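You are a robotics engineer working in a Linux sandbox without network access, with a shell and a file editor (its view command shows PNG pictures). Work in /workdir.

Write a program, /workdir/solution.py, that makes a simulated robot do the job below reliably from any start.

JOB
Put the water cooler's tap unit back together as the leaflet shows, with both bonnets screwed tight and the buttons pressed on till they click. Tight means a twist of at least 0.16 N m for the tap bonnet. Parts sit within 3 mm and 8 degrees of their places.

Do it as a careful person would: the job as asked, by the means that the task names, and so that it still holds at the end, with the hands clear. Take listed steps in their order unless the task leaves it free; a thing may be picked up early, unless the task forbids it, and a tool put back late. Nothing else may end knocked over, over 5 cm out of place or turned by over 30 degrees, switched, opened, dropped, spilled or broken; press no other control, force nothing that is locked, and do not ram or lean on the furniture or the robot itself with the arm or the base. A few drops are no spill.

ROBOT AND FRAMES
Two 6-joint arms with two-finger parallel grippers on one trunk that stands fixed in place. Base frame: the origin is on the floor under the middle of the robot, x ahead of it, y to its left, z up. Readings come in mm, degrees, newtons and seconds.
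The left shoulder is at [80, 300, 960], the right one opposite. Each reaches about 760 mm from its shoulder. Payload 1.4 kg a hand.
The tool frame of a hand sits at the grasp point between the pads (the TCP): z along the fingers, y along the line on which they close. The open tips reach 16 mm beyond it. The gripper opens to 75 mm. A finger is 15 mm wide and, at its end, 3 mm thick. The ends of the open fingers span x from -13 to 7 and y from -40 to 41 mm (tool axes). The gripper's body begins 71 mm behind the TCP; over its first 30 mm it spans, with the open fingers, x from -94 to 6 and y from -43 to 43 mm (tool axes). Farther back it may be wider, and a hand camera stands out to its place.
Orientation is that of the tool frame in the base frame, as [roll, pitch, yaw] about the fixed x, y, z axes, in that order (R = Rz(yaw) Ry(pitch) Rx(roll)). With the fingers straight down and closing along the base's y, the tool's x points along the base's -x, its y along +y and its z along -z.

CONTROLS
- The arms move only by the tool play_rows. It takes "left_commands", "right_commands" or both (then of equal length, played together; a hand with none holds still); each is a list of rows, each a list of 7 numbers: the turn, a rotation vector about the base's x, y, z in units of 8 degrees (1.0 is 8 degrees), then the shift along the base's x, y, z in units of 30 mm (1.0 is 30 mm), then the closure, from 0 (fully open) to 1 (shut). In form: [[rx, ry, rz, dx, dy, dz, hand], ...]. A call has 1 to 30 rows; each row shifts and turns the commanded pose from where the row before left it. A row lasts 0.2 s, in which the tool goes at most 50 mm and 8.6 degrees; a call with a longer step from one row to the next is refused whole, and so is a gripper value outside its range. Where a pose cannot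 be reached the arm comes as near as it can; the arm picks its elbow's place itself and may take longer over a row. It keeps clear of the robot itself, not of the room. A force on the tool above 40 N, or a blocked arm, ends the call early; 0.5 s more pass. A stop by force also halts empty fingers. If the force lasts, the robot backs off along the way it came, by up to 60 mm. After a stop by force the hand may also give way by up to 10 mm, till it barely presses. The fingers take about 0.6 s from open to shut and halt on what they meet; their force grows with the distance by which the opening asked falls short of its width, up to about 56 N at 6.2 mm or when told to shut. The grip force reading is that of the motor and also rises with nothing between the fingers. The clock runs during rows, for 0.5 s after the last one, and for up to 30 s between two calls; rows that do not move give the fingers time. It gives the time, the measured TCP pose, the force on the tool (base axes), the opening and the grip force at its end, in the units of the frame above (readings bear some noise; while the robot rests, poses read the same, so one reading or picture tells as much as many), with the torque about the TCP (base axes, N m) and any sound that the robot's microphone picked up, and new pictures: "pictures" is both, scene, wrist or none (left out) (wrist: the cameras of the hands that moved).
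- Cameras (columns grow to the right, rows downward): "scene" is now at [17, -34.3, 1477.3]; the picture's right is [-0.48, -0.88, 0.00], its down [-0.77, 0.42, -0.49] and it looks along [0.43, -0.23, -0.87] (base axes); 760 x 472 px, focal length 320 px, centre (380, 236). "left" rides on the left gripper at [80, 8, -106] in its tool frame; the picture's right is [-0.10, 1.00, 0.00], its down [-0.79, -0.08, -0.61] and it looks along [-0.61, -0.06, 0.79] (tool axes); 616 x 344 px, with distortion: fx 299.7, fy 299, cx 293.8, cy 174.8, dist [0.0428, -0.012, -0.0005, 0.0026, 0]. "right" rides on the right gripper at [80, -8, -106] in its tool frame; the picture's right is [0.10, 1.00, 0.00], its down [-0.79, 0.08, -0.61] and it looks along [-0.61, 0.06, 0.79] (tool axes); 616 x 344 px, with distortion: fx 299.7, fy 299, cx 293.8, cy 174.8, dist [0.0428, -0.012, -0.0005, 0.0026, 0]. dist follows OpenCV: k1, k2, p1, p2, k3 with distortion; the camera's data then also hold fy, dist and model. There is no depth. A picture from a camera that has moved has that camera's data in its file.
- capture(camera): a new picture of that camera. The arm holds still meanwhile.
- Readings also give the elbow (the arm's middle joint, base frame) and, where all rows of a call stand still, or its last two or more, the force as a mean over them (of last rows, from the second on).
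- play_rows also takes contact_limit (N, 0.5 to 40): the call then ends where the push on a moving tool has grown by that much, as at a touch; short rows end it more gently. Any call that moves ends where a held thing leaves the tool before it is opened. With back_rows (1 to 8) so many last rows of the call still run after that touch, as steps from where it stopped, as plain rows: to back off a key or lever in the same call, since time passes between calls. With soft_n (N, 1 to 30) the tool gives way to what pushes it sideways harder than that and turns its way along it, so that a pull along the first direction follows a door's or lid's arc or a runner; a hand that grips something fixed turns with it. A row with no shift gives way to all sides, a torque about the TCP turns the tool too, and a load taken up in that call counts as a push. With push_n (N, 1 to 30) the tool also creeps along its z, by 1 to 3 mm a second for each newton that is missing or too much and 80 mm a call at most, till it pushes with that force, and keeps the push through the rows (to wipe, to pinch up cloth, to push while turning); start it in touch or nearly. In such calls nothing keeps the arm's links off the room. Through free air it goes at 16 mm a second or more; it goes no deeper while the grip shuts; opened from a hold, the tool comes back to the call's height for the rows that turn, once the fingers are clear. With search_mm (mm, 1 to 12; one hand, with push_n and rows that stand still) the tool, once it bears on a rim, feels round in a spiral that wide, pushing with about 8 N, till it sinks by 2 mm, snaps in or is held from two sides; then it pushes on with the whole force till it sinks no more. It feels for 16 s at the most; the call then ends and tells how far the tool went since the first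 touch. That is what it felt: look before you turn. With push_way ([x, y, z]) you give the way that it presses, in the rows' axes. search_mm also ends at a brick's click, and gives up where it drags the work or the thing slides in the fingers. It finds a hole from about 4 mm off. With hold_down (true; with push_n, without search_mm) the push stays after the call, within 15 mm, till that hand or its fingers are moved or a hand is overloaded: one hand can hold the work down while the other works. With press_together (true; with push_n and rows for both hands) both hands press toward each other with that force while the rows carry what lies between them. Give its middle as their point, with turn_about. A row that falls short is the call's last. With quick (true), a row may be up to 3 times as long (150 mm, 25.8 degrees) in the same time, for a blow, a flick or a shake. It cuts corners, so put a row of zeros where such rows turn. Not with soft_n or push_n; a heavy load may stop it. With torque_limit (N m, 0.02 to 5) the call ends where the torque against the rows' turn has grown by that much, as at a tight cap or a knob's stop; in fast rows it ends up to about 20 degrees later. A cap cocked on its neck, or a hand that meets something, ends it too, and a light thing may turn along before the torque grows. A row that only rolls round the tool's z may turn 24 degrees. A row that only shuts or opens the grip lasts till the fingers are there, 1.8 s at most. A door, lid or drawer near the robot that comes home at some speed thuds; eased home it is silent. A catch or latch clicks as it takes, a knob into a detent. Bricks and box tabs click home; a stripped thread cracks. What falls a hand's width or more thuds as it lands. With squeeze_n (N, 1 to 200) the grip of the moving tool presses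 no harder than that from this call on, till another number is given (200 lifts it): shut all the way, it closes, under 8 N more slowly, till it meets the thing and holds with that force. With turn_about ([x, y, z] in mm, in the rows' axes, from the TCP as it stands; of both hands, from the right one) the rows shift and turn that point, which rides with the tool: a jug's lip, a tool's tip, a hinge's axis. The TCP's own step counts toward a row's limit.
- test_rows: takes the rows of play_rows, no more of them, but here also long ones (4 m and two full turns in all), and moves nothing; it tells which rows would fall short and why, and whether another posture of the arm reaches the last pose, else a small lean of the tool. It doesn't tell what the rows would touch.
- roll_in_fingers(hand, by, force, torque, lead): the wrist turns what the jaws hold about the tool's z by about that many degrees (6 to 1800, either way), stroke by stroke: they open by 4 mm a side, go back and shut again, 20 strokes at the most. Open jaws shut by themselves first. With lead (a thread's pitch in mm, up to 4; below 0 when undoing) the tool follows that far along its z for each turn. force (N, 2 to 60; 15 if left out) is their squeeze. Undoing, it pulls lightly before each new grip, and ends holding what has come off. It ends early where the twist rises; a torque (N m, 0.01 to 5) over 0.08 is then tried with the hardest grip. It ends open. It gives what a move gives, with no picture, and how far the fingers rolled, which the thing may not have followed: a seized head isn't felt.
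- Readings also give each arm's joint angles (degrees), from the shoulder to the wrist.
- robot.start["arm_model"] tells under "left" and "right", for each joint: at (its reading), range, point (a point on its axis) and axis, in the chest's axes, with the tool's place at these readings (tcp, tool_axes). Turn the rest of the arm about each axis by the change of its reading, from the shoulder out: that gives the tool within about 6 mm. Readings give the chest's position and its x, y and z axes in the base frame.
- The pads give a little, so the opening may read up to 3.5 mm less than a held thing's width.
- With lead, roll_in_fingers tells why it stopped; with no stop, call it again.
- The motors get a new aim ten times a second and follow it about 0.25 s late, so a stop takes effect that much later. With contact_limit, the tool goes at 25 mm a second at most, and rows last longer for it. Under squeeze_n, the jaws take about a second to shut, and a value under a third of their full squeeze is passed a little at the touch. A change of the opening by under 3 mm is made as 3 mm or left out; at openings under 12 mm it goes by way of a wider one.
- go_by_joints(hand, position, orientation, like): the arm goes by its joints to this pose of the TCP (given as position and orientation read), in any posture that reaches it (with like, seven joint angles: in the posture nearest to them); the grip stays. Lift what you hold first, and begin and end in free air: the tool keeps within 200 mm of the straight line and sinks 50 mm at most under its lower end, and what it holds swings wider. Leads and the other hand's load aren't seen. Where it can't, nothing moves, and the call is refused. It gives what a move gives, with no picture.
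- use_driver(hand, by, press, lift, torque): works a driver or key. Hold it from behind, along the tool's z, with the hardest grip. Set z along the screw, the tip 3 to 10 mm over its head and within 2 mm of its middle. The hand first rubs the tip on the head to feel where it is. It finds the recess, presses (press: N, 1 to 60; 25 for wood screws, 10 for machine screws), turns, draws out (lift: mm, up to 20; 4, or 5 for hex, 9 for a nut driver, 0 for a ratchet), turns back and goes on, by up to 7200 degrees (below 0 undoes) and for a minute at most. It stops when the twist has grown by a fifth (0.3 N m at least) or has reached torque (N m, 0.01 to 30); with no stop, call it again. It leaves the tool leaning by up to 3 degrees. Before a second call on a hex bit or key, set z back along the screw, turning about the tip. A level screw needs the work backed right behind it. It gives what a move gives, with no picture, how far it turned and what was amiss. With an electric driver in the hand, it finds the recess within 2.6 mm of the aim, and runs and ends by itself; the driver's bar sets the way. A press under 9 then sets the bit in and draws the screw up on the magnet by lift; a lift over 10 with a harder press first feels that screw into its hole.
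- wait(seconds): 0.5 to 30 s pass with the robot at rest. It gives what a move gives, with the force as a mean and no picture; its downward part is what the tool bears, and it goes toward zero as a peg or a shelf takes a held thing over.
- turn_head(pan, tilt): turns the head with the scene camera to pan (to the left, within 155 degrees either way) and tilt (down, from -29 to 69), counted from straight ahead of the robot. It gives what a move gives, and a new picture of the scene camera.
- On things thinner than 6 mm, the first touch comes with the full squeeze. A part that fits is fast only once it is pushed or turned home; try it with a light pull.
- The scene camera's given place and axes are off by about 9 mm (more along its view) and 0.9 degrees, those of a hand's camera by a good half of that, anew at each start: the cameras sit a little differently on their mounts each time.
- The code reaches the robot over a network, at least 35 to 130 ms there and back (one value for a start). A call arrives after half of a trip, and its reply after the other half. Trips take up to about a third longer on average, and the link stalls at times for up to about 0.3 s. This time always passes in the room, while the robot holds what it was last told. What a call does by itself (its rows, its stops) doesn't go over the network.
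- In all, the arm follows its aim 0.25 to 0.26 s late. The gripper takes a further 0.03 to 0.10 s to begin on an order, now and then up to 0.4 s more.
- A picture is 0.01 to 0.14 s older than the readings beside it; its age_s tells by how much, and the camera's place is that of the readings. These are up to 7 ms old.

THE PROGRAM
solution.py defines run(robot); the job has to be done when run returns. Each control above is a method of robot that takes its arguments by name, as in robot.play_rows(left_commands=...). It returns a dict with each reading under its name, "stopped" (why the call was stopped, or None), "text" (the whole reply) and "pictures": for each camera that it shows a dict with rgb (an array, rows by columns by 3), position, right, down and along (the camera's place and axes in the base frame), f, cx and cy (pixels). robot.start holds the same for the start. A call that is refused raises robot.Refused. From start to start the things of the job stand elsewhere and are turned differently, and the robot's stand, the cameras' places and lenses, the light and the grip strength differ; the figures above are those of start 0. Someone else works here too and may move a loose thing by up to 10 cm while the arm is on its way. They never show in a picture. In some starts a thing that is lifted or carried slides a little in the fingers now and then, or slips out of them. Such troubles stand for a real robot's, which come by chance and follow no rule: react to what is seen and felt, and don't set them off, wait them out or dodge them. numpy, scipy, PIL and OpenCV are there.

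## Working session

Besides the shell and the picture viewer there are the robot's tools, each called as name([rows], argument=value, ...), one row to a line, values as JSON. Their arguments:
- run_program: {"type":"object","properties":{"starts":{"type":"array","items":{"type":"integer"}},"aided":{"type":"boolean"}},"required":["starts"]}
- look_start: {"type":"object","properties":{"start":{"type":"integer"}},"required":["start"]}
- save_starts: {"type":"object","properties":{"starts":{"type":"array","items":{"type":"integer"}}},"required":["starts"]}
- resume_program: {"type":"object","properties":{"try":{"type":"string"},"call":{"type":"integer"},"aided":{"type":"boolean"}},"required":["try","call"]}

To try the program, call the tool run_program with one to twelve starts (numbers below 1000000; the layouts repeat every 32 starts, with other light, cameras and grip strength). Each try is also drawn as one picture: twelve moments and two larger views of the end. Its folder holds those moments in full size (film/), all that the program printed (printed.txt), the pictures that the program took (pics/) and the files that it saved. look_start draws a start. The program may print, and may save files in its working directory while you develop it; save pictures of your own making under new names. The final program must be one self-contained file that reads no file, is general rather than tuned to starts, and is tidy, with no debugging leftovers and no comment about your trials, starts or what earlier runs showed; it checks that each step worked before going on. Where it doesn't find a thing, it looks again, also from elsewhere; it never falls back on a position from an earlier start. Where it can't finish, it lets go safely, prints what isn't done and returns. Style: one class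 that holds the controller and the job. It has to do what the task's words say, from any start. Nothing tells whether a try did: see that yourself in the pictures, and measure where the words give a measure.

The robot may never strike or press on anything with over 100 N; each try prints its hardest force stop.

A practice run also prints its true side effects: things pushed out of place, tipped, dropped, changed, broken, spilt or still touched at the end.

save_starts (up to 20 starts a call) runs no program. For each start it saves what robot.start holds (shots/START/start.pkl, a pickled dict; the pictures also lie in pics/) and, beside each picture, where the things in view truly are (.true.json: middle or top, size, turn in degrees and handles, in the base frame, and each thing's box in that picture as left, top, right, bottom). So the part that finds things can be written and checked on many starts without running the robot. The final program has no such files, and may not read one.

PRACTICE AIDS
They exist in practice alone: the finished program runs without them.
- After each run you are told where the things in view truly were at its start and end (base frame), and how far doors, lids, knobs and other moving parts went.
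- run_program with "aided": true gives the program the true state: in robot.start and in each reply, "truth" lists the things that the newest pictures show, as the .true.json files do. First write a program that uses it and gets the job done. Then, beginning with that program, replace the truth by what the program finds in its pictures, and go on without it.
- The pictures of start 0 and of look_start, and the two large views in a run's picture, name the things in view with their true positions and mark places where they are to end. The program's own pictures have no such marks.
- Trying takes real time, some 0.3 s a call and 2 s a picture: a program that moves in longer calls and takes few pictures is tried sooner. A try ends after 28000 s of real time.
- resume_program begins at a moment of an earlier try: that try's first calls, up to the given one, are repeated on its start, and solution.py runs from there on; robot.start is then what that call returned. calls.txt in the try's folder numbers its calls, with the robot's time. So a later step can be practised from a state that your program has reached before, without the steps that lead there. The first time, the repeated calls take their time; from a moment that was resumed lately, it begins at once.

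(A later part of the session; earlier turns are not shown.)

```bash
cd /workdir; sed -n 1,330p src/f_job.py
```

```text
    # ------------------------------------------------------------ looking

    def observe(self, hand, target, prefer, ranges=(220, 290, 370), room=30, keep_clear=(), below=0.18):
        """Brings a hand's camera to see the target clear of the fingers, along a line that prefer rates high."""
        if hand.opening < 70:
            self.set_opening(hand, 75)
        obstacles, points = np.array([*self.obstacles(hand), *keep_clear]), self.hand_points(hand.opening)
        camera, options = self.local(hand.camera), []
        ray = camera[:3, :3] @ unit(np.array([0, -below, 1]))
        for distance, lean, swing in product(ranges, range(-24, 61, 12), range(-60, 61, 15)):
            axes = tool_axes(azimuth(target - hand.shoulder) + swing * DEG, lean * DEG)
            frame = pose(axes, target - carry(axes, camera[:3, 3] + distance * ray))
            joints = backward(self.base(hand), frame)
            if self.spare(hand, joints, frame) > 4:
                ease = 1 - 0.05 * joints[4] ** 2 - 0.05 * joints[5] ** 2 - max(55 - joints[2] / DEG, 0) / 100
                options.append((prefer(carry(axes, ray)) * ease / distance ** 0.7, frame, joints))
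        failures = 0
        for _, frame, joints in sorted(options, key=lambda option: -option[0]):
            sight = np.linspace((frame @ camera)[:3, 3], target, 60)[:-8]
            if distances(obstacles, sight).min() > 4 and self.clearance(hand, joints, points, obstacles, 70) > room:
                failures += 1
                if self.travel(hand, frame, ROOMS[:2]) or failures == 3:
                    break
        return failures and np.abs(self.miss(hand, frame, PAD)[3:]).max() < 30

    def recheck(self, views, thing, others=()):
        """Fits a thing where it should be and, if that fits badly, where it may have slid to.

        Returns whether the pictures show it.
        """
        need, before = self.least_support(thing), (self.state, self.doubt.copy())
        support = self.fit(views, [thing, *others], need)
        if not 0 <= support < need + 0.25:
            return support > 0
        after, (self.state, self.doubt) = (self.state, self.doubt), before
        if thing is self.unit:
            self.loosen(thing, (0, 0, 3), (5, 5, 0))
            if views[0].camera.parent.arm:
                drift = views[0].camera.parent.states[6:12]
                self.doubt[drift, drift] += (2 * DRIFT) ** 2
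        elif thing.parent.arm:
            self.loosen(thing, (2, 8, 2), (4, 0.4, 4), PAD)
        elif thing.parent is self.unit:
            self.loosen(thing, (6, 6, 2), (2, 2, 4))
        else:
            self.loosen(thing, (0, 0, 10), (8, 8, 0), carry(self.local(thing), thing.model.middle))
        better = max(support, need) + 0.12
        if self.fit(views, [thing, *others], better, 2) >= better:
            return True
        self.state, self.doubt = after
        return support >= need

    @staticmethod
    def least_support(thing):
        return 0.35 if thing.name in ('pan', 'spring') else 0.5

    def sight(self, hand):
        """Takes a picture and places the camera by the unit and mat."""
        view = self.look(hand.camera)
        if hand.opening > 4 and not hand.held:
            self.fit([view], hand.fingers)
        self.recheck([view], self.unit, [self.mat])
        return view

    def study(self, part, hands, guide=None):
        """Fits a part to fresh pictures of these hands' cameras. Returns whether they show it."""
        views = [self.sight(hand) for hand in hands]
        if guide:
            self.fit(views, [guide], self.least_support(guide))
        return self.recheck(views, part)

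    def look_from_head(self):
        for hand in self.hands:
            self.park(hand)
        return self.open_view('scene', self.take_reply(self.robot.turn_head(pan=0, tilt=58))['pictures']['scene'])

    def look_down(self, target, ranges):
        """Charted pictures, one or none, of a place on the table from above."""
        for hand in sorted(self.hands, key=lambda hand: -hand.side * target[1]):
            self.park(self.other(hand))
            if not hand.held and self.observe(hand, target, lambda ray: ray[2] ** 2, ranges):
                return [self.chart(self.sight(hand))]
        return []

    def calibrate(self, hand):
        """Learns an arm's errors from pictures of the unit."""
        good = 0
        for x, y, slope in ((-60, 40, 0.6), (0, 0, 0.85), (-40, 90, 0.5), (-100, 0, 0.8), (-60, -40, 0.7)):
            target = carry(self.where(self.unit), [x, y * hand.side, 70])
            if self.observe(hand, target, lambda ray: 1 - abs(ray[2] + slope), (310, 380), 35 if good else 60):
                view = self.look(hand.camera)
                self.fit([view], hand.fingers)
                good += self.fit([view], [self.unit, self.mat], 0.76, 12) >= 0.76
                if good == 2:
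                    return
        self.insist(good, f'the {hand.name} camera did not find the unit')

    def survey(self):
        """Finds the unit, the arms' errors and the parts."""
        for _ in range(3):
            overview = self.look_from_head()
            if self.find_mat(overview):
                break
        self.loosen(self.mat, 0, (6, 6, 0))
        views = []
        for hand in self.hands:
            self.park(self.other(hand))
            self.calibrate(hand)
        for side, (x, y) in product((-1, 1), SURVEY_SPOTS):
            views += self.look_down(carry(self.where(self.mat), [x, y * side, 10]), (310, 380))
        views.append(self.overview())
        for part in self.parts:
            found = self.locate(views, part, RESTS[part.kind][:1])
            if found and found[0][0] > 1.5 and part.kind != 'bonnet':
                self.lay(part, found[0][1], 3, 1.5)
            else:
                self.inspect(views, part, found, RESTS[part.kind][:1])
        for part in self.parts:
            if not part.known:
                self.hunt(part, views)
        self.surveyed = True

    def inspect(self, views, part, found, rests):
        """Looks closely at likely places of a part, and adds the pictures to the views."""
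        for _, frame in found:
            close = [] if part.known else self.look_down(carry(frame, part.model.middle), (210, 260, 320))
            views += close
            if close:
                self.confirm(close[0], part, frame, rests)

    def overview(self):
        view = self.look_from_head()
        self.recheck([view], self.unit, [self.mat])
        return self.chart(view)

    def hunt(self, part, views=()):
        """Looks for a part from more and more places, beginning where it was last seen."""
        mat, last, views = self.where(self.mat), self.where(part)[:3, 3], [*views] or [self.overview()]
        spots = [carry(mat, [x, y * side, 10]) for x, y in SURVEY_SPOTS + SPARE_SPOTS for side in (1, -1)]
        spots = sorted([last * [1, 1, 0] + (TABLE + 10) * Z, *spots], key=lambda spot: np.linalg.norm(spot - last))
        for first in range(0, len(spots), 3):
            for spot in spots[first:first + 3]:
                views += self.look_down(spot, (310, 380))
            self.inspect(views, part, self.locate(views, part, RESTS[part.kind]), RESTS[part.kind])
            if part.known:
                return

    # ------------------------------------------------------------ taking and laying down

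    def approach(self, hand, part, hold, opening):
        """Brings the open fingers round a part, looking at it on the way."""
        def goal(distance):
            return self.backed_off(self.where(part) @ hold, distance)

        self.park(self.other(hand))
        self.set_opening(hand, opening)
        self.insist(self.travel(hand, goal(75)) or self.travel(hand, goal(50)), f'found no way to the {part.name}')
        planned = goal(0)
        for distance in (30, 8, 0):
            if part.parent is self.mat:
                self.loosen(part, 0, (0.5, 0.5, 0))
            if not self.study(part, [hand]) and part.parent is self.mat:
                part.known, doubted, part.doubted = distance < 30, part.doubted, True
                self.insist(doubted, f'the {part.name} has moved')
            self.insist(part.known and np.linalg.norm((goal(0) - planned)[:3, 3]) < 10, f'the {part.name} has moved')
            if distance == 30:
                self.setbacks.append(goal(0))
            self.insist(not distance or self.glide(hand, goal(distance), contact_limit=15), f'the way to the {part.name} is blocked')
            self.settle(hand, goal(distance), PAD, (2, 2, 2, 1.5, 1.5, 1.5) if distance else (1.5, 1.5, 1.5, 0.8, 0.8, 0.8), 5)
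        self.insist(np.abs(self.miss(hand, goal(0), PAD)[3:]).max() < 3, f'the hand did not reach the {part.name}')

    def grips(self, hand, width):
        return max(width - 4.5, 1) < hand.opening < width + 2

    def shut(self, hand, part, grasp):
        self.set_opening(hand, 0, squeeze_n=SQUEEZE[part.kind])
        if not self.grips(hand, grasp.width) or SQUEEZE[part.kind] < 200:
            self.set_opening(hand, 0)
        if not self.grips(hand, grasp.width):
            self.set_opening(hand, max(hand.opening + 3, grasp.width) + 2 * GAP)
            self.insist(False, f'the fingers missed the {part.name}')

    def take(self, move):
        hand, part, grasp = move.hand, move.part, move.grasp
        self.approach(hand, part, move.spin @ grasp.hold, grasp.width + 2 * self.gap())
        self.shut(hand, part, grasp)
        self.setbacks.pop()
        if part.parent is self.mat:
            part.home, part.doubted = self.local(part), False
        off = inverse(self.where(hand)) @ self.where(part) @ move.spin @ grasp.hold
        centred = pose(turn(Y * rotation_vector(off)[1]), carry(off, PAD) * [1, 0, 1]) @ shift(*-PAD)
        self.put(part, hand, self.where(hand) @ centred @ inverse(grasp.hold), (0.7, 1.5, 0.7), (0.6, 0.25, 0.6), PAD)
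        hand.held, hand.move = part, move
        self.carry_on(move, self.glide(hand, shift(z=20) @ self.where(hand)))
        self.glide(hand, self.backed_off(self.where(hand), 30))
        self.carry_on(move, True)
        self.study(part, [hand])

    def drag(self, move):
        """Hooks a fingertip over a part's rear edge and draws it over the table."""
        hand, part = move.hand, move.part
        self.approach(hand, part, move.hold, DRAG_OPENING)
        part.drags += 1
        self.press(hand, 3, move.tip)
        path = self.line(hand, shift(*move.pull) @ move.sink @ self.where(part) @ move.hold, stride=2.5)
        self.insist(not np.isnan(path).any(), 'the drag is out of reach')
        self.follow(hand, path, learn=0, lead=np.array([self.bend(hand, joints, 1.5, move.tip) for joints in path]))
        self.let_up(hand)
        self.lay(part, shift(*move.pull) @ self.where(part), 0, 0)
        self.glide(hand, shift(*-0.1 * move.pull + 45 * Z) @ self.where(hand), learn=0)
        part.known = False

    def carry_on(self, move, arrived):
        """Checks a stage of a carry, and allows for a little sliding in the fingers."""
        self.insist(self.grips(move.hand, move.grasp.width), f'the {move.part.name} slipped out')
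        self.insist(arrived, f'the way with the {move.part.name} is blocked')
        self.loosen(move.part, (0.2, 1, 0.2), (0.4, 0.05, 0.4), PAD)

    def destination(self, move):
        """Where the part is to go. A seat follows the part that it rests on or slides over."""
        if move.side is None:
            return self.where(self.mat) @ move.target
        frame = np.eye(4)
        if move.guide:
            guide = self.local(move.guide)
            top = carry(guide, Z * move.guide.model.corners[:, 2].max())
            frame = shift(top[0], top[1] - move.side * TAP_SPACING) @ turn(Z * azimuth(guide[:3, 0]) * (not move.side))
        return self.where(self.unit) @ frame @ move.aside @ move.target

    def goal(self, move, height):
        return shift(z=height) @ self.destination(move) @ inverse(self.local(move.part))

    def foot(self, move):
        """The point of a held part that leads the way, in the tool's frame."""
        return carry(self.local(move.part), move.toe)

    def height(self, move):
        return carry(self.where(move.part) - self.destination(move), move.toe)[2]

    def release(self, move, frame, parent, turns, shifts):
        """Opens the fingers round a part that is then expected at frame, and draws back."""
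        hand = move.hand
        self.put(move.part, parent, frame, turns, shifts)
        hand.held = None
        self.set_opening(hand, max(hand.opening, move.grasp.width) + 2 * GAP - 2)
        self.insist(self.glide(hand, self.backed_off(self.where(hand), 50)), 'the hand did not get clear')

    def lay_down(self, move):
        hand, part = move.hand, move.part
        self.park(self.other(hand))
        self.carry_on(move, self.travel(hand, self.goal(move, 40)))
        self.study(part, [hand])
        self.carry_on(move, self.glide(hand, self.goal(move, 10)))
        self.study(part, [hand])
        self.settle(hand, self.goal(move, 4), PAD, (1.5, 1.5, 3, 3, 3, 1), 4)
        self.lower(move, -0.5, 3)
        level = self.destination(move)
        self.release(move, shift(*(self.where(part) - level)[:2, 3]) @ level, self.mat, (0, 0, 3), (2, 2, 0.2))
        self.study(part, [hand])

    # ------------------------------------------------------------ seating

    def watch(self, move):
        """Looks at the part and its seat with both hands' cameras. The grille hides too much of the pan."""
        if move.end and move.hand.held:
            self.loosen(move.part, (0.3, 2, 0.3), (3, 0.3, 3), PAD)
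        return self.study(move.part, self.hands, None if move.part.kind == 'grille' else move.guide)

    def post_observer(self, move):
        hand, target = move.hand, self.destination(move)[:3, 3] + Z * min(SEATS[move.part.kind][1], 30)
        across, steep = unit(carry(self.where(hand), PAD) - self.where(hand.camera)[:3, 3]), not move.side
        keep_clear = [bounds(self.goal(move, 0), piece.corners) for piece in PALM.pieces + STALK.pieces]
        self.observe(self.other(hand), target, lambda ray: (1 - (ray @ across) ** 2) * np.hypot(*ray[:2]) ** 0.5
                     * (min(-ray[2], 0.7) if steep else 1), keep_clear=keep_clear, below=0.32 if move.end else 0.18)

    def align(self, move, height):
        """Holds the part over its seat, till fresh pictures no longer change the aim."""
        allowed = (0.7, 1.5, 0.4, 0.8, 0.8, 1.2) if move.end else (1.5, 1.5, 8, 0.35, 0.35, 1.2)
        start = self.local(self.unit)
        for _ in range(5):
            before = self.miss(move.hand, self.goal(move, height), self.foot(move))
            self.watch(move)
            self.insist(self.unit_shift(start) < 5, f'the hand with the {move.part.name} pushes the unit')
            change = self.miss(move.hand, self.goal(move, height), self.foot(move)) - before
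            self.settle(move.hand, self.goal(move, height), self.foot(move), allowed)
            if np.hypot(*change[3:5]) < (1.2 if move.end else 0.7) and np.hypot(*before[3:5]) < 2:
                break

    def unit_shift(self, start):
        """How far either end of the unit has slid from an earlier pose on the mat."""
        return np.linalg.norm(carry(self.local(self.unit) - start, [-80 * Y, 80 * Y]), axis=1).max()

    @staticmethod
    def allowance(move, play):
        return (1, 2, 0.5, play, play, 1.2) if move.part.model.radius > 50 else (2, 2, 8, play, play, 1.2)

    def lower(self, move, height, play=0.5):
        """Sinks the part in short steps, which keeps the push light, till it is at height or sinks no more."""
        stalls = 0
        while stalls < 2 and self.height(move) > height + 0.6:
            before = self.height(move)
            goal = self.goal(move, max(before - 4.5, height - 1 - stalls))
            self.nudge(move.hand, goal, self.foot(move), self.allowance(move, play), learn=0)
            self.insist(self.grips(move.hand, move.grasp.width), f'the {move.part.name} slipped out')
            stalls = stalls + 1 if self.height(move) > before - 0.7 else 0

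    def feel(self, move):
        """Slides a part that stays on a rim round its aim with a light push. Returns whether it sank in."""
        hand, foot, rim = move.hand, self.foot(move), self.height(move)
        across = self.where(hand)[:3, 1] * [1, 1, 0]
        for along, aside in FEELS:
            goal = shift(*along * np.cross(across, Z) + aside * across) @ self.goal(move, self.height(move))
            push = self.bend(hand, self.true_joints(hand), 4 if move.part.kind == 'bonnet' else 2.5, foot)
            self.nudge(hand, goal, foot, self.allowance(move, 0.5), learn=0, lead=push)
            self.insist(self.grips(hand, move.grasp.width), f'the {move.part.name} slipped out')
            if self.height(move) < rim - 2.3:
                move.aside = shift(*-self.miss(hand, self.goal(move, 0), foot)[3:5] / 2) @ move.aside
                return True
        self.let_up(hand)
        return False

    def insert(self, move):
        """Lowers a part till it has entered its seat, feeling for the way in wherever it catches."""
        for _ in range(3):
            self.lower(move, 0)
            if self.height(move) < ENTERED[move.part.kind] or not self.feel(move):
                break
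        return self.height(move) < ENTERED[move.part.kind]
```

```bash
cd /workdir; sed -n 330,612p src/f_job.py; cat dev/x_dev.py; cat dev/x_run.py dev/x_e3.py
```

```text
    @staticmethod
    def choose_corner(move):
        """Lets a long part lead with its front corner at the hand's end."""
        along = carry(move.target @ move.grasp.hold, PAD)[1]
        move.end = np.sign(along) if abs(along) > 10 else move.hand.side
        sole = move.part.model.corners[move.part.model.corners[:, 2] < 1].max(0)
        move.toe = sole * [-1, move.end, 0] * np.sign(move.target[1, 1])

    @staticmethod
    def aim(move, back, inward, roll, yaw):
        """Aims the leading point back and inward of its place, with the other end raised and swung back (degrees)."""
        toe = carry(move.target, move.toe)
        move.aside = shift(*toe + [back, -move.end * inward, 0]) @ turn(move.end * np.array([-roll, 0, yaw]) * DEG) @ shift(*-toe)

    def slot_in(self, move):
        """Sinks a long part by one corner, slides that to the end wall and then lets the other end down.

        Once the wall is felt, the aim stays just behind it, since a harder push makes the corner climb.
        """
        (back, _, floor), hand, foot, inward = ENTRIES[move.part.kind], move.hand, self.foot(move), -2.5
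        self.lower(move, floor, 1)
        for roll in (3, 2, -0.3):
            self.aim(move, back, inward, roll, 0.5)
            goal = self.goal(move, max(self.height(move) - 3, floor - 1))
            self.nudge(hand, goal, foot, self.allowance(move, 1), learn=0)
            self.settle(hand, goal, foot, (0.5, 2, 0.6, 1.2, 1.6, 1.6), 1, learn=0)
            inward += max(move.end * self.miss(hand, goal, foot)[4] - 1, 0)

    def tuck(self, move):
        """Draws a tilted tray part forward till its low edge is at the rim, so that it falls in squarely."""
        allowed = (0.6, 2, 0.3, 0.5, 1.2, 1.2) if move.end else (2, 2, 8, 0.5, 0.5, 1)
        if move.end:
            self.watch(move)
        for pull in (1, 2):
            self.aim(move, -pull * TUCKS[move.part.kind], -0.4, -0.2, 0)
            height = max(self.height(move) - 1, ENTRIES[move.part.kind][2] + 0.5)
            self.settle(move.hand, self.goal(move, height), self.foot(move), allowed, 2, learn=0)
            self.watch(move)
            if self.low_edge(move)[:, 0].max() < 0.7:
                break

    def low_edge(self, move):
        """For each end of a held part, how far its lowest front point is behind and above its place."""
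        corners = move.part.model.corners[move.part.model.corners[:, 2] < 3]
        home = self.destination(move) @ inverse(move.aside @ move.target) @ seat(move.part.kind, move.side)
        placed = carry(inverse(home) @ self.where(move.part), corners)
        left = placed[:, 1] > placed[:, 1].mean()
        return np.array([placed[left].min(0), placed[~left].min(0)])[:, ::2] - corners.min(0)[::2]

    def is_home(self, move):
        """Whether a held part has clicked, or has sunk into its seat at both ends."""
        if move.part.kind == 'button':
            return 'snap' in self.sounds
        behind, above = self.low_edge(move).T
        return above.max() < HOME[move.part.kind] and -4 < behind.min() <= behind.max() < (1.5 if move.part.kind in TUCKS else 4)

    def mate(self, move):
        """Brings a held part home, trying again where it stays on a rim."""
        hand, part, depth = move.hand, move.part, SEATS[move.part.kind][1]
        if part.model.radius > 50:
            self.choose_corner(move)
        self.aim(move, *ENTRIES.get(part.kind, (0, 0))[:2], 3, 0.5)
        self.park(self.other(hand))
        self.carry_on(move, any(self.travel(hand, self.goal(move, depth + rise)) for rise in (22, 14, 7)))
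        self.study(part, [hand])
        self.carry_on(move, self.glide(hand, self.goal(move, depth + 6)))
        self.post_observer(move)
        self.setbacks.append(self.goal(move, 0))
        start, entry = self.local(self.unit), move.aside
        for _ in range(4):
            move.aside, self.sounds = entry, ''
            self.align(move, depth + 3)
            if part.kind == 'bonnet':
                self.lower(move, 22, 1)
                self.align(move, 20)
            if move.end:
                self.slot_in(move)
            elif self.insert(move):
                for force in PRESSES.get(part.kind, ()):
                    if 'snap' not in self.sounds:
                        self.press(hand, force, self.foot(move))
            self.let_up(hand)
            self.loosen(self.unit, (0, 0, 0.2), (0.3, 0.3, 0))
            self.doubt[hand.states[6:12], hand.states[6:12]] += BACKLASH ** 2
            if move.guide:
                self.loosen(move.guide, (0, 0, 0.1), (0.3, 0.3, 0))
            self.carry_on(move, True)
            self.tuck(move) if part.kind in TUCKS else self.watch(move)
            if self.is_home(move):
                return
            self.carry_on(move, self.glide(hand, shift(z=depth + 5 - self.height(move)) @ self.where(hand), learn=0))
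            self.insist(self.unit_shift(start) < 10, f'the {part.name} drags the unit')
        self.insist(False, f'the {part.name} did not go home')

    def misplacement(self, part, side):
        """How far a part is from its seat: sideways and upward in mm, and its tilt in degrees."""
        off = inverse(self.where(self.unit) @ seat(part.kind, side)) @ self.where(part)
        middle = carry(off, part.model.middle) - part.model.middle
        return np.array([np.hypot(*middle[:2]), middle[2], np.arccos(min(off[2, 2], 1)) / DEG])

    def leave_seated(self, move):
        """Lets go of a part on its seat and checks that it sits."""
        part, frame = move.part, self.where(self.unit) @ seat(move.part.kind, move.side)
        big = part.model.radius > 50
        self.release(move, frame, self.unit, (2, 1.5, 0.5) if big else (3, 3, 0), (0.8, 0.8, 1.5))
        seen = self.watch(move)
        if not seen:
            self.observe(move.hand, frame[:3, 3] + 15 * Z, lambda ray: 1 - abs(ray[2] + 0.6))
            part.known = self.study(part, [move.hand])
        self.insist(part.known, f'the {part.name} fell off its seat')
        self.insist((self.misplacement(part, move.side) < SITS[part.kind]).all(), f'the {part.name} sits askew')
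        if part.kind == 'pan':
            found = inverse(frame) @ self.where(part)
            level = shift(*found[:2, 3].clip(-1.5, 1.5)) @ turn(Z * wrap(2 * azimuth(found[:3, 0])) / 2)
            self.put(part, self.unit, frame @ level, (0, 0, 0.3), (0.6, 0.6, 0.1))

    # ------------------------------------------------------------ screwing

    def twist(self, hand, part, angle, step, force, limit):
        """Turns the gripped bonnet clockwise, pressing it down. Gives the angle reached and whether it jammed."""
        axis, start = shift(*self.where(part)[:3, 3]), self.where(hand)
        path = [backward(self.base(hand), axis @ turn(-Z * turned) @ inverse(axis) @ start)
                for turned in np.linspace(0, angle, int(np.ceil(angle / DEG / step - 0.01)) + 1)]
        self.insist(not np.isnan(path).any(), 'the turn is out of reach')
        self.press(hand, force, PAD)
        bends = np.array([self.bend(hand, joints, force, PAD) for joints in path[1:]])
        done = self.follow(hand, path[1:], learn=0, lead=bends, torque_limit=limit)
        self.let_up(hand)
        return -rotation_vector(self.where(hand) @ inverse(start))[2], not done

    def start_thread(self, move):
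        """Gives the bonnet its first turn as far as there is room, then lets go."""
        hand, part = move.hand, move.part
        self.park(self.other(hand))
        axis, obstacles, angle = shift(*self.where(part)[:3, 3]), self.obstacles(hand), 0
        while angle < 60 * DEG and self.rate_pose(hand, axis @ turn(-Z * (angle + 10 * DEG)) @ inverse(axis) @ self.where(hand),
                                                  STROKE_OPENING, obstacles):
            angle += 10 * DEG
        if angle:
            self.twist(hand, part, angle, 2, 5, 0.2)
        self.release(move, self.where(self.unit) @ shift(z=7) @ seat('bonnet', move.side), self.unit, (1, 1, 0), (0.4, 0.4, 2))

    def screw(self, part, side):
        """Turns a bonnet down stroke by stroke, till a fresh grip can't turn it any farther."""
        hand, grasp, first, last = self.plan_strokes(part)

        def tool(spin):
            return shift(*self.where(part)[:3, 3]) @ turn(Z * spin) @ grasp.hold

        self.approach(hand, part, inverse(self.where(part)) @ tool(first), STROKE_OPENING)
        jammed, total = False, 0
        while total < 5.5 * 2 * np.pi:
            self.shut(hand, part, grasp)
            yaw = azimuth(self.local(self.unit)[:3, 0])
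            if jammed:
                turned, tight = self.twist(hand, part, 12 * DEG, 0.6, 8, 0.28)
            else:
                turned, tight = self.twist(hand, part, first - last, 3, 6, 0.18)
            total += max(turned, 20 * DEG)
            self.set_opening(hand, STROKE_OPENING)
            self.loosen(self.unit, (0, 0, 1.5 if jammed or tight else 0.3), (0.4, 0.4, 0), carry(self.local(self.unit), self.local(part)[:3, 3]))
            self.loosen(part, 0, (0, 0, 0.5))
            if jammed or tight:
                self.study(part, [hand])
            dragged = yaw - azimuth(self.local(self.unit)[:3, 0]) > 2 * DEG
            if (jammed and tight or dragged) and self.misplacement(part, side)[1] < 1.5:
                self.insist(self.glide(hand, self.backed_off(self.where(hand), 50)), 'the hand did not get clear')
                return
            jammed = tight and not jammed
            now = azimuth((self.where(hand) @ inverse(grasp.hold))[:3, 0])
            back = [backward(self.base(hand), tool(spin)) for spin in np.linspace(now, first, int(abs(first - now) / DEG / 6) + 2)[1:]]
            self.insist(not np.isnan(back).any() and self.follow(hand, back), 'the way round the bonnet is blocked')
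            self.study(part, [hand])
            self.settle(hand, tool(first), PAD, (1.5, 1.5, 5, 0.8, 0.8, 1.5), 3)
        self.insist(False, 'the bonnet does not get tight')

    # ------------------------------------------------------------ the job

    def get_clear(self, hand):
        """Draws a hand that is close to something back along the line that gains the most room."""
        points, obstacles, here = self.hand_points(hand.opening, hand.held), self.obstacles(hand), self.where(hand)
        now, options = self.clearance(hand, self.true_joints(hand), points, obstacles), []
        goals = [self.backed_off(here, 45), shift(z=30) @ here, shift(*-40 * here[:3, 2]) @ here, shift(-40) @ here]
        for merit, goal in zip((3, 6 if hand.held else 0, 0, -3), goals):
            path = self.line(hand, goal)
            if not np.isnan(path).any():
                room = [self.clearance(hand, joints, points, obstacles, 20) for joints in path]
                options.append((merit + np.mean(room) + 5 * min(min(room) - now, 0), goal))
        merit, goal = max(options, key=lambda option: option[0], default=(now, here))
        if now < 15 and merit > now + 1:
            self.glide(hand, goal, learn=0)

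    def recover(self):
        """After trouble: gets both hands clear, and lays down what is still held if there is a place for it."""
        for hand in self.hands:
            if hand.held and not self.grips(hand, hand.move.grasp.width):
                if hand.opening > 1.5:
                    self.let_go(hand)
                self.put(hand.move.part, self.mat, self.where(hand.move.part), 0, 0)
                hand.move.part.known, hand.held = False, None
            self.get_clear(hand)
        for hand in self.hands:
            if hand.held:
                self.park(self.other(hand))
                stop = self.plan_stop(hand)
                if stop:
                    self.lay_down(stop)

    def let_go(self, hand):
        """Last resort for a held part: straight down till it rests on something."""
        drop = carry(self.where(hand.held), hand.held.model.corners)[:, 2].min() - TABLE
        self.glide(hand, shift(z=-drop) @ self.where(hand), learn=0, contact_limit=6)
        self.release(hand.move, self.where(hand.held), self.mat, 0, 0)

    def fetch(self, name, side):
        """Takes a part for a step. Gives the carry that it is on, or None where it had to be dragged free first."""
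        parts = [part for part in self.parts if part.name == name and not any(part is other for other in self.placed.values())]
        for part in parts:
            if not part.known:
                self.hunt(part)
        parts = [part for part in parts if part.parent is self.unit and part.known] or [part for part in parts if part.known]
        self.insist(parts, f'the {name} is not to be seen')
        for hand in self.hands:
            self.park(hand)
        move = self.plan(parts, side)
        if move.pull is not None:
            self.drag(move)
            return None
        self.take(move)
        return move

    def advance(self, name, side):
        """Makes one carry of a step. Returns whether the step is then done."""
        self.recover()
        if not self.surveyed:
            self.survey()
        if (name, side) not in self.placed:
            move = next((hand.move for hand in self.hands if hand.held), None) or self.fetch(name, side)
            if move and move.side is None:
                self.lay_down(move)
            if not move or move.side is None:
                return False
            move.guide = self.placed.get((GUIDES.get(move.part.kind), side))
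            self.mate(move)
            self.start_thread(move) if name == 'bonnet' else self.leave_seated(move)
            self.placed[name, side] = move.part
        if name == 'bonnet':
            self.screw(self.placed[name, side], side)
        return True

    def attempt(self, action, *arguments):
        """Gives what the action gives, or None where it runs into trouble."""
        try:
            return action(*arguments)
        except (RuntimeError, self.robot.Refused) as trouble:
            print(f'Trouble: {trouble}')
            return None

    def install(self, name, side):
        self.setbacks.clear()
        return any(self.attempt(self.advance, name, side) for _ in range(14))

    def __init__(self, robot):
        self.robot, self.placed, self.surveyed, self.leeway, self.setbacks = robot, {}, False, 0, []
        self.set_up_beliefs(robot.start)
        self.set_up_motion(robot.start)

    def run(self):
        self.assemble(STEPS)

    def assemble(self, steps):
        for number, (name, side) in enumerate(steps):
            if not self.install(name, side):
                print('Not done:', ', '.join(name for name, _ in steps[number:]))
                break
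        else:
            print('The tap unit is assembled.')
        self.attempt(self.recover)
        for hand in self.hands:
            if hand.held:
                self.attempt(self.let_go, hand)
            self.attempt(self.park, hand)
import pickle,time,os,sys,traceback,glob
np.set_printoptions(precision=1,suppress=True,linewidth=220,legacy='1.25')
NAMES={'drip pan':'pan','drip float':'float','drip grille':'grille','tap seal':'seal','tap plunger':'plunger','tap spring':'spring','tap bonnet':'bonnet','blue tap button':'blue','grey tap button':'grey','cooler tap unit':'unit'}
KEEP=False; LOG=[None]; DEPTH=[0]; SIX=np.array([57.3,57.3,57.3,1,1,1])
def log(*a):
    if LOG[0] is None: LOG[0]=open('dev.txt','w')
    print(' '*DEPTH[0],*a,file=LOG[0],flush=True)
class Wrap:
    def __init__(s,robot,n=0): s.r=robot; s.start=robot.start; s.Refused=robot.Refused; s.n=n; s.truth=list(robot.start.get('truth',[])); s.log=[]; s.last=robot.start; s.seen={}
    def __getattr__(s,k):
        f=getattr(s.r,k)
        def g(**a):
            try: r=f(**a)
            except s.Refused as e: log('REFUSED',k,e); raise
            s.n+=1
            if r.get('truth') and r.get('pictures'):
                s.truth=r['truth']
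            if 'time_s' in r: s.last=r
            s.log.append((s.n,k,a,{q:v for q,v in r.items() if q not in('pictures','arm_model')}))
            odd=[l for l in r.get('text','').split('\n') if l and not l.startswith(('left','right','time_s','chest','head pan','taken','truth','stops so far'))]
            if odd and k not in('capture','turn_head'): log('!#%d'%s.n,' | '.join(odd)[:200])
            return r
        return g
def truth_frame(t):
    k=NAMES[t['name']]; c=np.array(t['centre'],float); yaw=t.get('yaw',0)*DEG
    if k=='unit': return shift(*c[:2],740)@turn(Z*(yaw+np.pi/2))@shift(-16.5)
    if k=='bonnet' and abs(t.get('tilt',0))>45: return shift(*c)@turn(Z*yaw)@turn(-Y*np.pi/2)@shift(z=-23)
    return shift(c[0],c[1],t['foot_top_z'][0])@turn(Z*(yaw+np.pi/2)*(k in('pan','grille')))
class Dev(TapUnitJob):
    shots=None; note=''
    def open_view(s,name,picture):
        v=super().open_view(name,picture); v.fits=[]; v.n=s.robot.n; v.note=s.note
        if s.shots is None: s.shots=[]
        s.flush(); s.shots.append(v)
        if KEEP: pickle.dump(dict(name=name,picture=picture,job=s.freeze(),truth=s.robot.truth,note=s.note),open('v%04d.pkl'%v.n,'wb'))
        return v
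    def flush(s,keep=1):
        if not keep: pickle.dump(s.robot.log,open('log.pkl','wb'))
        while s.shots and len(s.shots)>keep:
            v=s.shots.pop(0); g=235/max(60,np.percentile(v.rgb[::4,::4],99))
            im=cv2.resize(cv2.convertScaleAbs(v.rgb,alpha=float(g)),None,fx=2,fy=2,interpolation=cv2.INTER_CUBIC)
            for pixels,normals,offsets,left,strength,ok in {f[-1][:4]:f for f in sorted(v.fits,key=lambda f:float(f[-1].split(':')[1]))}.values():
                for u,l,st in zip((((pixels+normals*(offsets-left)[:,None]+.5)*2-.5)*8).astype(int).tolist(),left,strength):
                    cv2.circle(im,u,7,(0,255,0) if abs(l)<.8 and st>1.6 else (255,0,255) if st>1.6 else (255,160,0),-1,cv2.LINE_AA,3)
            if v.camera.name!='scene': im=np.ascontiguousarray(im[::-1,::-1])
            cv2.putText(im,'%d %s %s %s'%(v.n,v.camera.name,v.note,' '.join(f[-1] for f in v.fits))[:110],(6,24),0,.7,(255,255,0),2)
            cv2.imwrite('o%04d.jpg'%v.n,im[...,::-1],[1,85])
    def report_fit(s,views,group,traces,owners,pixels,normals,offsets,left,strength,support):
        for view in views:
            k=np.array([t[0] is view for t in traces])[owners]
            if k.any(): view.fits.append((pixels[k],normals[k],offsets[k],left[k],strength[k],'%s:%.2f'%(group[0].name[:4],min(.99,np.mean((abs(left[k])<.8)&(strength[k]>1.6))))))
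    def freeze(s):
        return pickle.dumps({k:v for k,v in vars(s).items() if k not in('robot','shots','reply')})
    def checkpoint(s,tag):
        open('ck_%s.pkl'%tag,'wb').write(pickle.dumps((s.robot.n,s.freeze()))); log('CHECKPOINT',tag,'call',s.robot.n,'t',s.robot.last.get('time_s'),'cpu %.0f'%time.process_time())
    def sd(s,thing,rel=None,at=(0,0,0)):
        J=s.twists(thing)-s.twists(rel); p=carry(s.where(thing),at); J=np.vstack([J[:3]/DEG,J[3:]-skew(p)@J[:3]]); return np.sqrt(np.diag(J@s.doubt@J.T).clip(0))
    def true_of(s,p):
        c=carry(s.where(p),p.model.middle); T=[t for t in s.robot.truth if NAMES.get(t['name'])==p.name.split()[0]]
        if not T: return ''
        t=min(T,key=lambda t:np.linalg.norm(t['centre']-c)); U=[t for t in s.robot.truth if t['name']=='cooler tap unit']; u=(s.where(s.unit)-truth_frame(U[0]))[:3,3] if U and np.linalg.norm((c-s.where(s.unit)[:3,3])[:2])<80 else 0
        return 'd%s t%s'%(c-t['centre']-u,t.get('tilt'))
    def state_of(s,p):
        F=inverse(s.where(s.unit))@s.where(p); return '%s@%s %s ax%s y%.1f %s'%(p.name,p.parent.name,F[:3,3],F[:2,2]/DEG,azimuth(F[:3,0])/DEG,s.true_of(p))
    def study(s,part,hands,guide=None):
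        r=super().study(part,hands,guide); V=s.shots[-len(hands):]
        log('#%d'%V[-1].n,' '.join(v.camera.name[0].upper()+' '+' '.join(f[-1][:2]+f[-1][-2:] for f in v.fits if f[-1][:4]!='fing') for v in V),'' if r else 'UNSEEN',s.state_of(part)); return r
    def force(s,h): r=s.reply; return 'F%s T%s op %.1f'%(np.array(r[h.name+'_force']),np.array2string(np.array(r[h.name+'_torque']),precision=2),h.opening)
    def settle(s,hand,goal,about=(0,0,0),allowed=(1,1,1.5,.7,.7,1),tries=8,**o):
        n=s.robot.n; DEPTH[0]+=100; r=super().settle(hand,goal,about,allowed,tries,**o); DEPTH[0]-=100
        if s.robot.n>n: log('settle',s.robot.n-n,s.miss(hand,goal,about)*SIX,'' if r else 'FAIL')
        return r
    def nudge(s,hand,goal,about,allowed,**o):
        r=super().nudge(hand,goal,about,allowed,**o)
        if DEPTH[0]<100: log('nudge #%d'%s.robot.n,s.miss(hand,goal,about)*SIX,'h %.1f'%s.height(hand.move) if hand.held else '',s.force(hand))
        return r
    def press(s,hand,force,point,**o):
        r=super().press(hand,force,point,**o)
        if hand.held: log('press',force,'h %.1f'%s.height(hand.move),s.force(hand),s.sounds)
        return r
    def twist(s,hand,part,angle,step,force,limit):
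        n=len(s.robot.log); r=super().twist(hand,part,angle,step,force,limit); q=s.robot.log[-2][3]; U=s.local(s.unit)
        log('twist #%d %.0f of %.0f'%(s.robot.n,r[0]/DEG,angle/DEG),r[1],q[hand.name+'_force'],q[hand.name+'_torque'],'unit',U[:2,3],'%.1f'%(azimuth(U[:3,0])/DEG)); return r
    def find_way(s,hand,goal,wanted):
        t=time.process_time(); r=super().find_way(hand,goal,wanted)
        if not r or wanted<20 or time.process_time()-t>3: log('travel',hand.name,wanted,len(r) if r else 'NONE',s.links(hand,goal)[-1,:3,3],'%.0fs'%(time.process_time()-t))
        return r
    def locate(s,views,part,rests):
        r=super().locate(views,part,rests); log('locate',len(views),part.name,[(round(m,1),carry(f,part.model.middle).round().tolist()) for m,f in r]); return r
    def plan(s,parts,side):
        t=time.process_time(); m=super().plan(parts,side)
        if m.pull is not None: log('PLAN drag',m.part.name,m.hand.name,m.pull,'rating %.1f'%m.rating,(s.where(m.part)@m.hold)[:3,2],m.tip,'%.0fs'%(time.process_time()-t)); return m
        T=m.target
        log('PLAN',m.part.name,m.side,m.hand.name,'grasp',m.number,'lean',m.grasp.lean,'rating %.1f'%m.rating,'to',T[:3,3],T[:3,2],'%.0fs'%(time.process_time()-t)); return m
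    def plan_strokes(s,part):
        r=super().plan_strokes(part); log('STROKES',r[0].name,r[1].lean,r[2]/DEG,r[3]/DEG); return r
    def insist(s,c,trouble):
        if not c: log('TROUBLE #%d'%s.robot.n,trouble)
        super().insist(c,trouble)
    def install(s,name,side):
        s.note=name; s.checkpoint('%s%d'%(name.split()[0],side)); r=super().install(name,side); log('INSTALLED' if r else 'FAILED',name,side); return r
def traced(name):
    base=getattr(TapUnitJob,name)
    def f(s,*a,**k):
        log('>',name,'#%d'%s.robot.n); DEPTH[0]+=1
        try: return base(s,*a,**k)
        finally: DEPTH[0]-=1
    setattr(Dev,name,f)
def _home(s,move):
    part=move.part; r=TapUnitJob.is_home(s,move); c=s.low_edge(move).T
    log('HOME' if r else 'NOTHOME',part.kind,'behind',c[0],'above',c[1],s.state_of(move.guide) if move.guide else ''); return r
Dev.is_home=_home
def _confirm(s,view,part,frame,rests):
    r=TapUnitJob.confirm(s,view,part,frame,rests); log('confirm',r,sorted([f[-1][-4:] for f in view.fits if f[-1][:4]==part.name[:4]])[::-1][:6],s.state_of(part)); return r
Dev.confirm=_confirm
for _n in ('drag','slot_in','feel','tuck','take','mate','lay_down','leave_seated','start_thread','screw','hunt','calibrate'): traced(_n)
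def remodel(j):
    for t in j.things:
        if t.name=='body': t.model=STALK if t.model.corners[:,0].max()>50 else PALM
        elif t.name=='unit': t.model=UNIT
        elif hasattr(t,'kind'): t.model=SHAPES[t.kind]
def thaw(robot,run,tag):
    n,b=pickle.loads(open(glob.glob('/workdir/runs/%s/ck_%s.pkl'%(run,tag))[0],'rb').read()); j=Dev.__new__(Dev); j.robot=Wrap(robot,n); vars(j).update(pickle.loads(b))
    j.reply=robot.start; remodel(j); j.random=np.random.default_rng(1)
    return j
def replay(run,n):
    d=pickle.load(open(glob.glob('/workdir/runs/%s/v%04d.pkl'%(run,n))[0],'rb')); j=Dev.__new__(Dev); vars(j).update(pickle.loads(d['job']))
    remodel(j); cam=j.hands[HANDS.index(d['name'])].camera if d['name']!='scene' else j.eye
    pic=d['picture']; v=SimpleNamespace(camera=cam,rgb=pic['rgb'],given=lens_of(pic),image=edge_image(pic['rgb']),maps={},fits=[])
    return j,v,d
def guarded(j,f):
    try: f()
    except Exception: traceback.print_exc(file=sys.stdout); log(traceback.format_exc())
    j.flush(0); print('calls',j.robot.n,'cpu %.0f'%time.process_time())
KEEP=True
def run(robot):
    j=Dev(Wrap(robot)); guarded(j,j.run)
KEEP=True
def run(robot):
    j=thaw(robot,'029_start36','blue')
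    def go():
        for name in ('blue button','grey button'):
            p=[p for p in j.parts if p.name==name][0]
            for k in range(2):
                try:
                    j.recover()
                    if not p.known: j.hunt(p)
                    for h in j.hands: j.park(h)
                    j.leeway=3
                    m=j.plan_drag(p) if k==0 else None
                    if m: log('DRAG',m.pull,m.rating,(j.where(p)@m.hold)[:3,2]); j.drag(m)
                except RuntimeError as e: print(e)
    guarded(j,go)
```

```bash
cd /workdir; ls runs | tail -30; cat dev/lg.sh dev/sm.sh dev/ed.py; cat dev/joints.py
```

```text
027_start36
027_start39
027_start40
027_start42
027_start47
027_start58
028_start32
028_start34
028_start36
028_start39
029_start32
029_start34
029_start36
029_start39
030_start36
031_start64
031_start66
031_start68
031_start71
031_start74
032_start68
032_start69
032_start71
032_start74
032_start77
033_start69
033_start71
033_start77
033_start89
033_start92
#!/bin/bash
# lg.sh RUN FROM TO : log lines between call numbers
awk -v a=$2 -v b=$3 '{ if (match($0,/#[0-9]+/)) n=substr($0,RSTART+1,RLENGTH-1)+0; if (n>=a && n<=b) print }' /workdir/runs/$1/dev.txt | sed -E 's/ +/ /g; s/\[ /[/g; s/ \]/]/g; s/ T\[[^]]*\]//; s/ op [0-9.]+//; s/(pan|float|grille|seal|plunger|spring|bonnet|button)@/@/' | cut -c1-${4:-150}
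#!/bin/bash
# sm.sh RUN : summary
for d in /workdir/runs/$1*; do echo == $(basename $d) $(tail -1 $d/printed.txt); grep -E "${2:-TROUB|!#|travel|REFUS|NOTHOME|FAILED|Error}" $d/dev.txt | sed -E 's/CHECKPOINT/CK/; s/ +/ /g; s/ d\[.*//; s/rating //; s/ (pan|plunger)@unit.*//' | cut -c1-110; done
def sub(f,a,b,n=1):
    p='/workdir/'+(f if '/' in f else 'src/'+f)+'.py'; s=open(p).read()
    assert s.count(a)>=1,('NOT FOUND',f,a[:70]); assert n==0 or s.count(a)==n,('COUNT',s.count(a),f,a[:70])
    open(p,'w').write(s.replace(a,b))
def method(f,name,text):
    """replace whole method (or insert before method `name` if text defines another one too)"""
    import re
    p='/workdir/'+(f if '/' in f else 'src/'+f)+'.py'; s=open(p).read()
    m=re.search(r'(    @staticmethod\n)?    def %s\(.*?(?=\n\n    def |\n\n    @|\n\n    # ---|\Z)'%name,s,re.S); assert m,name
    open(p,'w').write(s[:m.start()]+text.strip('\n')+('\n' if m.end()==len(s) else '')+s[m.end():])
import pickle,sys,glob,numpy as np
np.set_printoptions(precision=1,suppress=True,linewidth=200)
L=pickle.load(open(glob.glob('/workdir/runs/'+sys.argv[1]+'/log.pkl')[0],'rb'))
for n,k,a,r in L:
    if int(sys.argv[2])<=n<=int(sys.argv[3]) and k=='play_rows':
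        h='left' if 'left_commands' in a else 'right'; rows=np.array(a[h+'_commands'])
        U=[t for t in r.get('truth',[]) if 'unit' in t['name']]
        print(n,h[0],len(rows),rows[:,3:6].sum(0)*30,r[h+'_position'],'F',r[h+'_force'],np.array(r[h+'_joint angles'])[[0,1,3,4,5,6]],(U[0]['centre'],U[0]['yaw']) if U else '')
```

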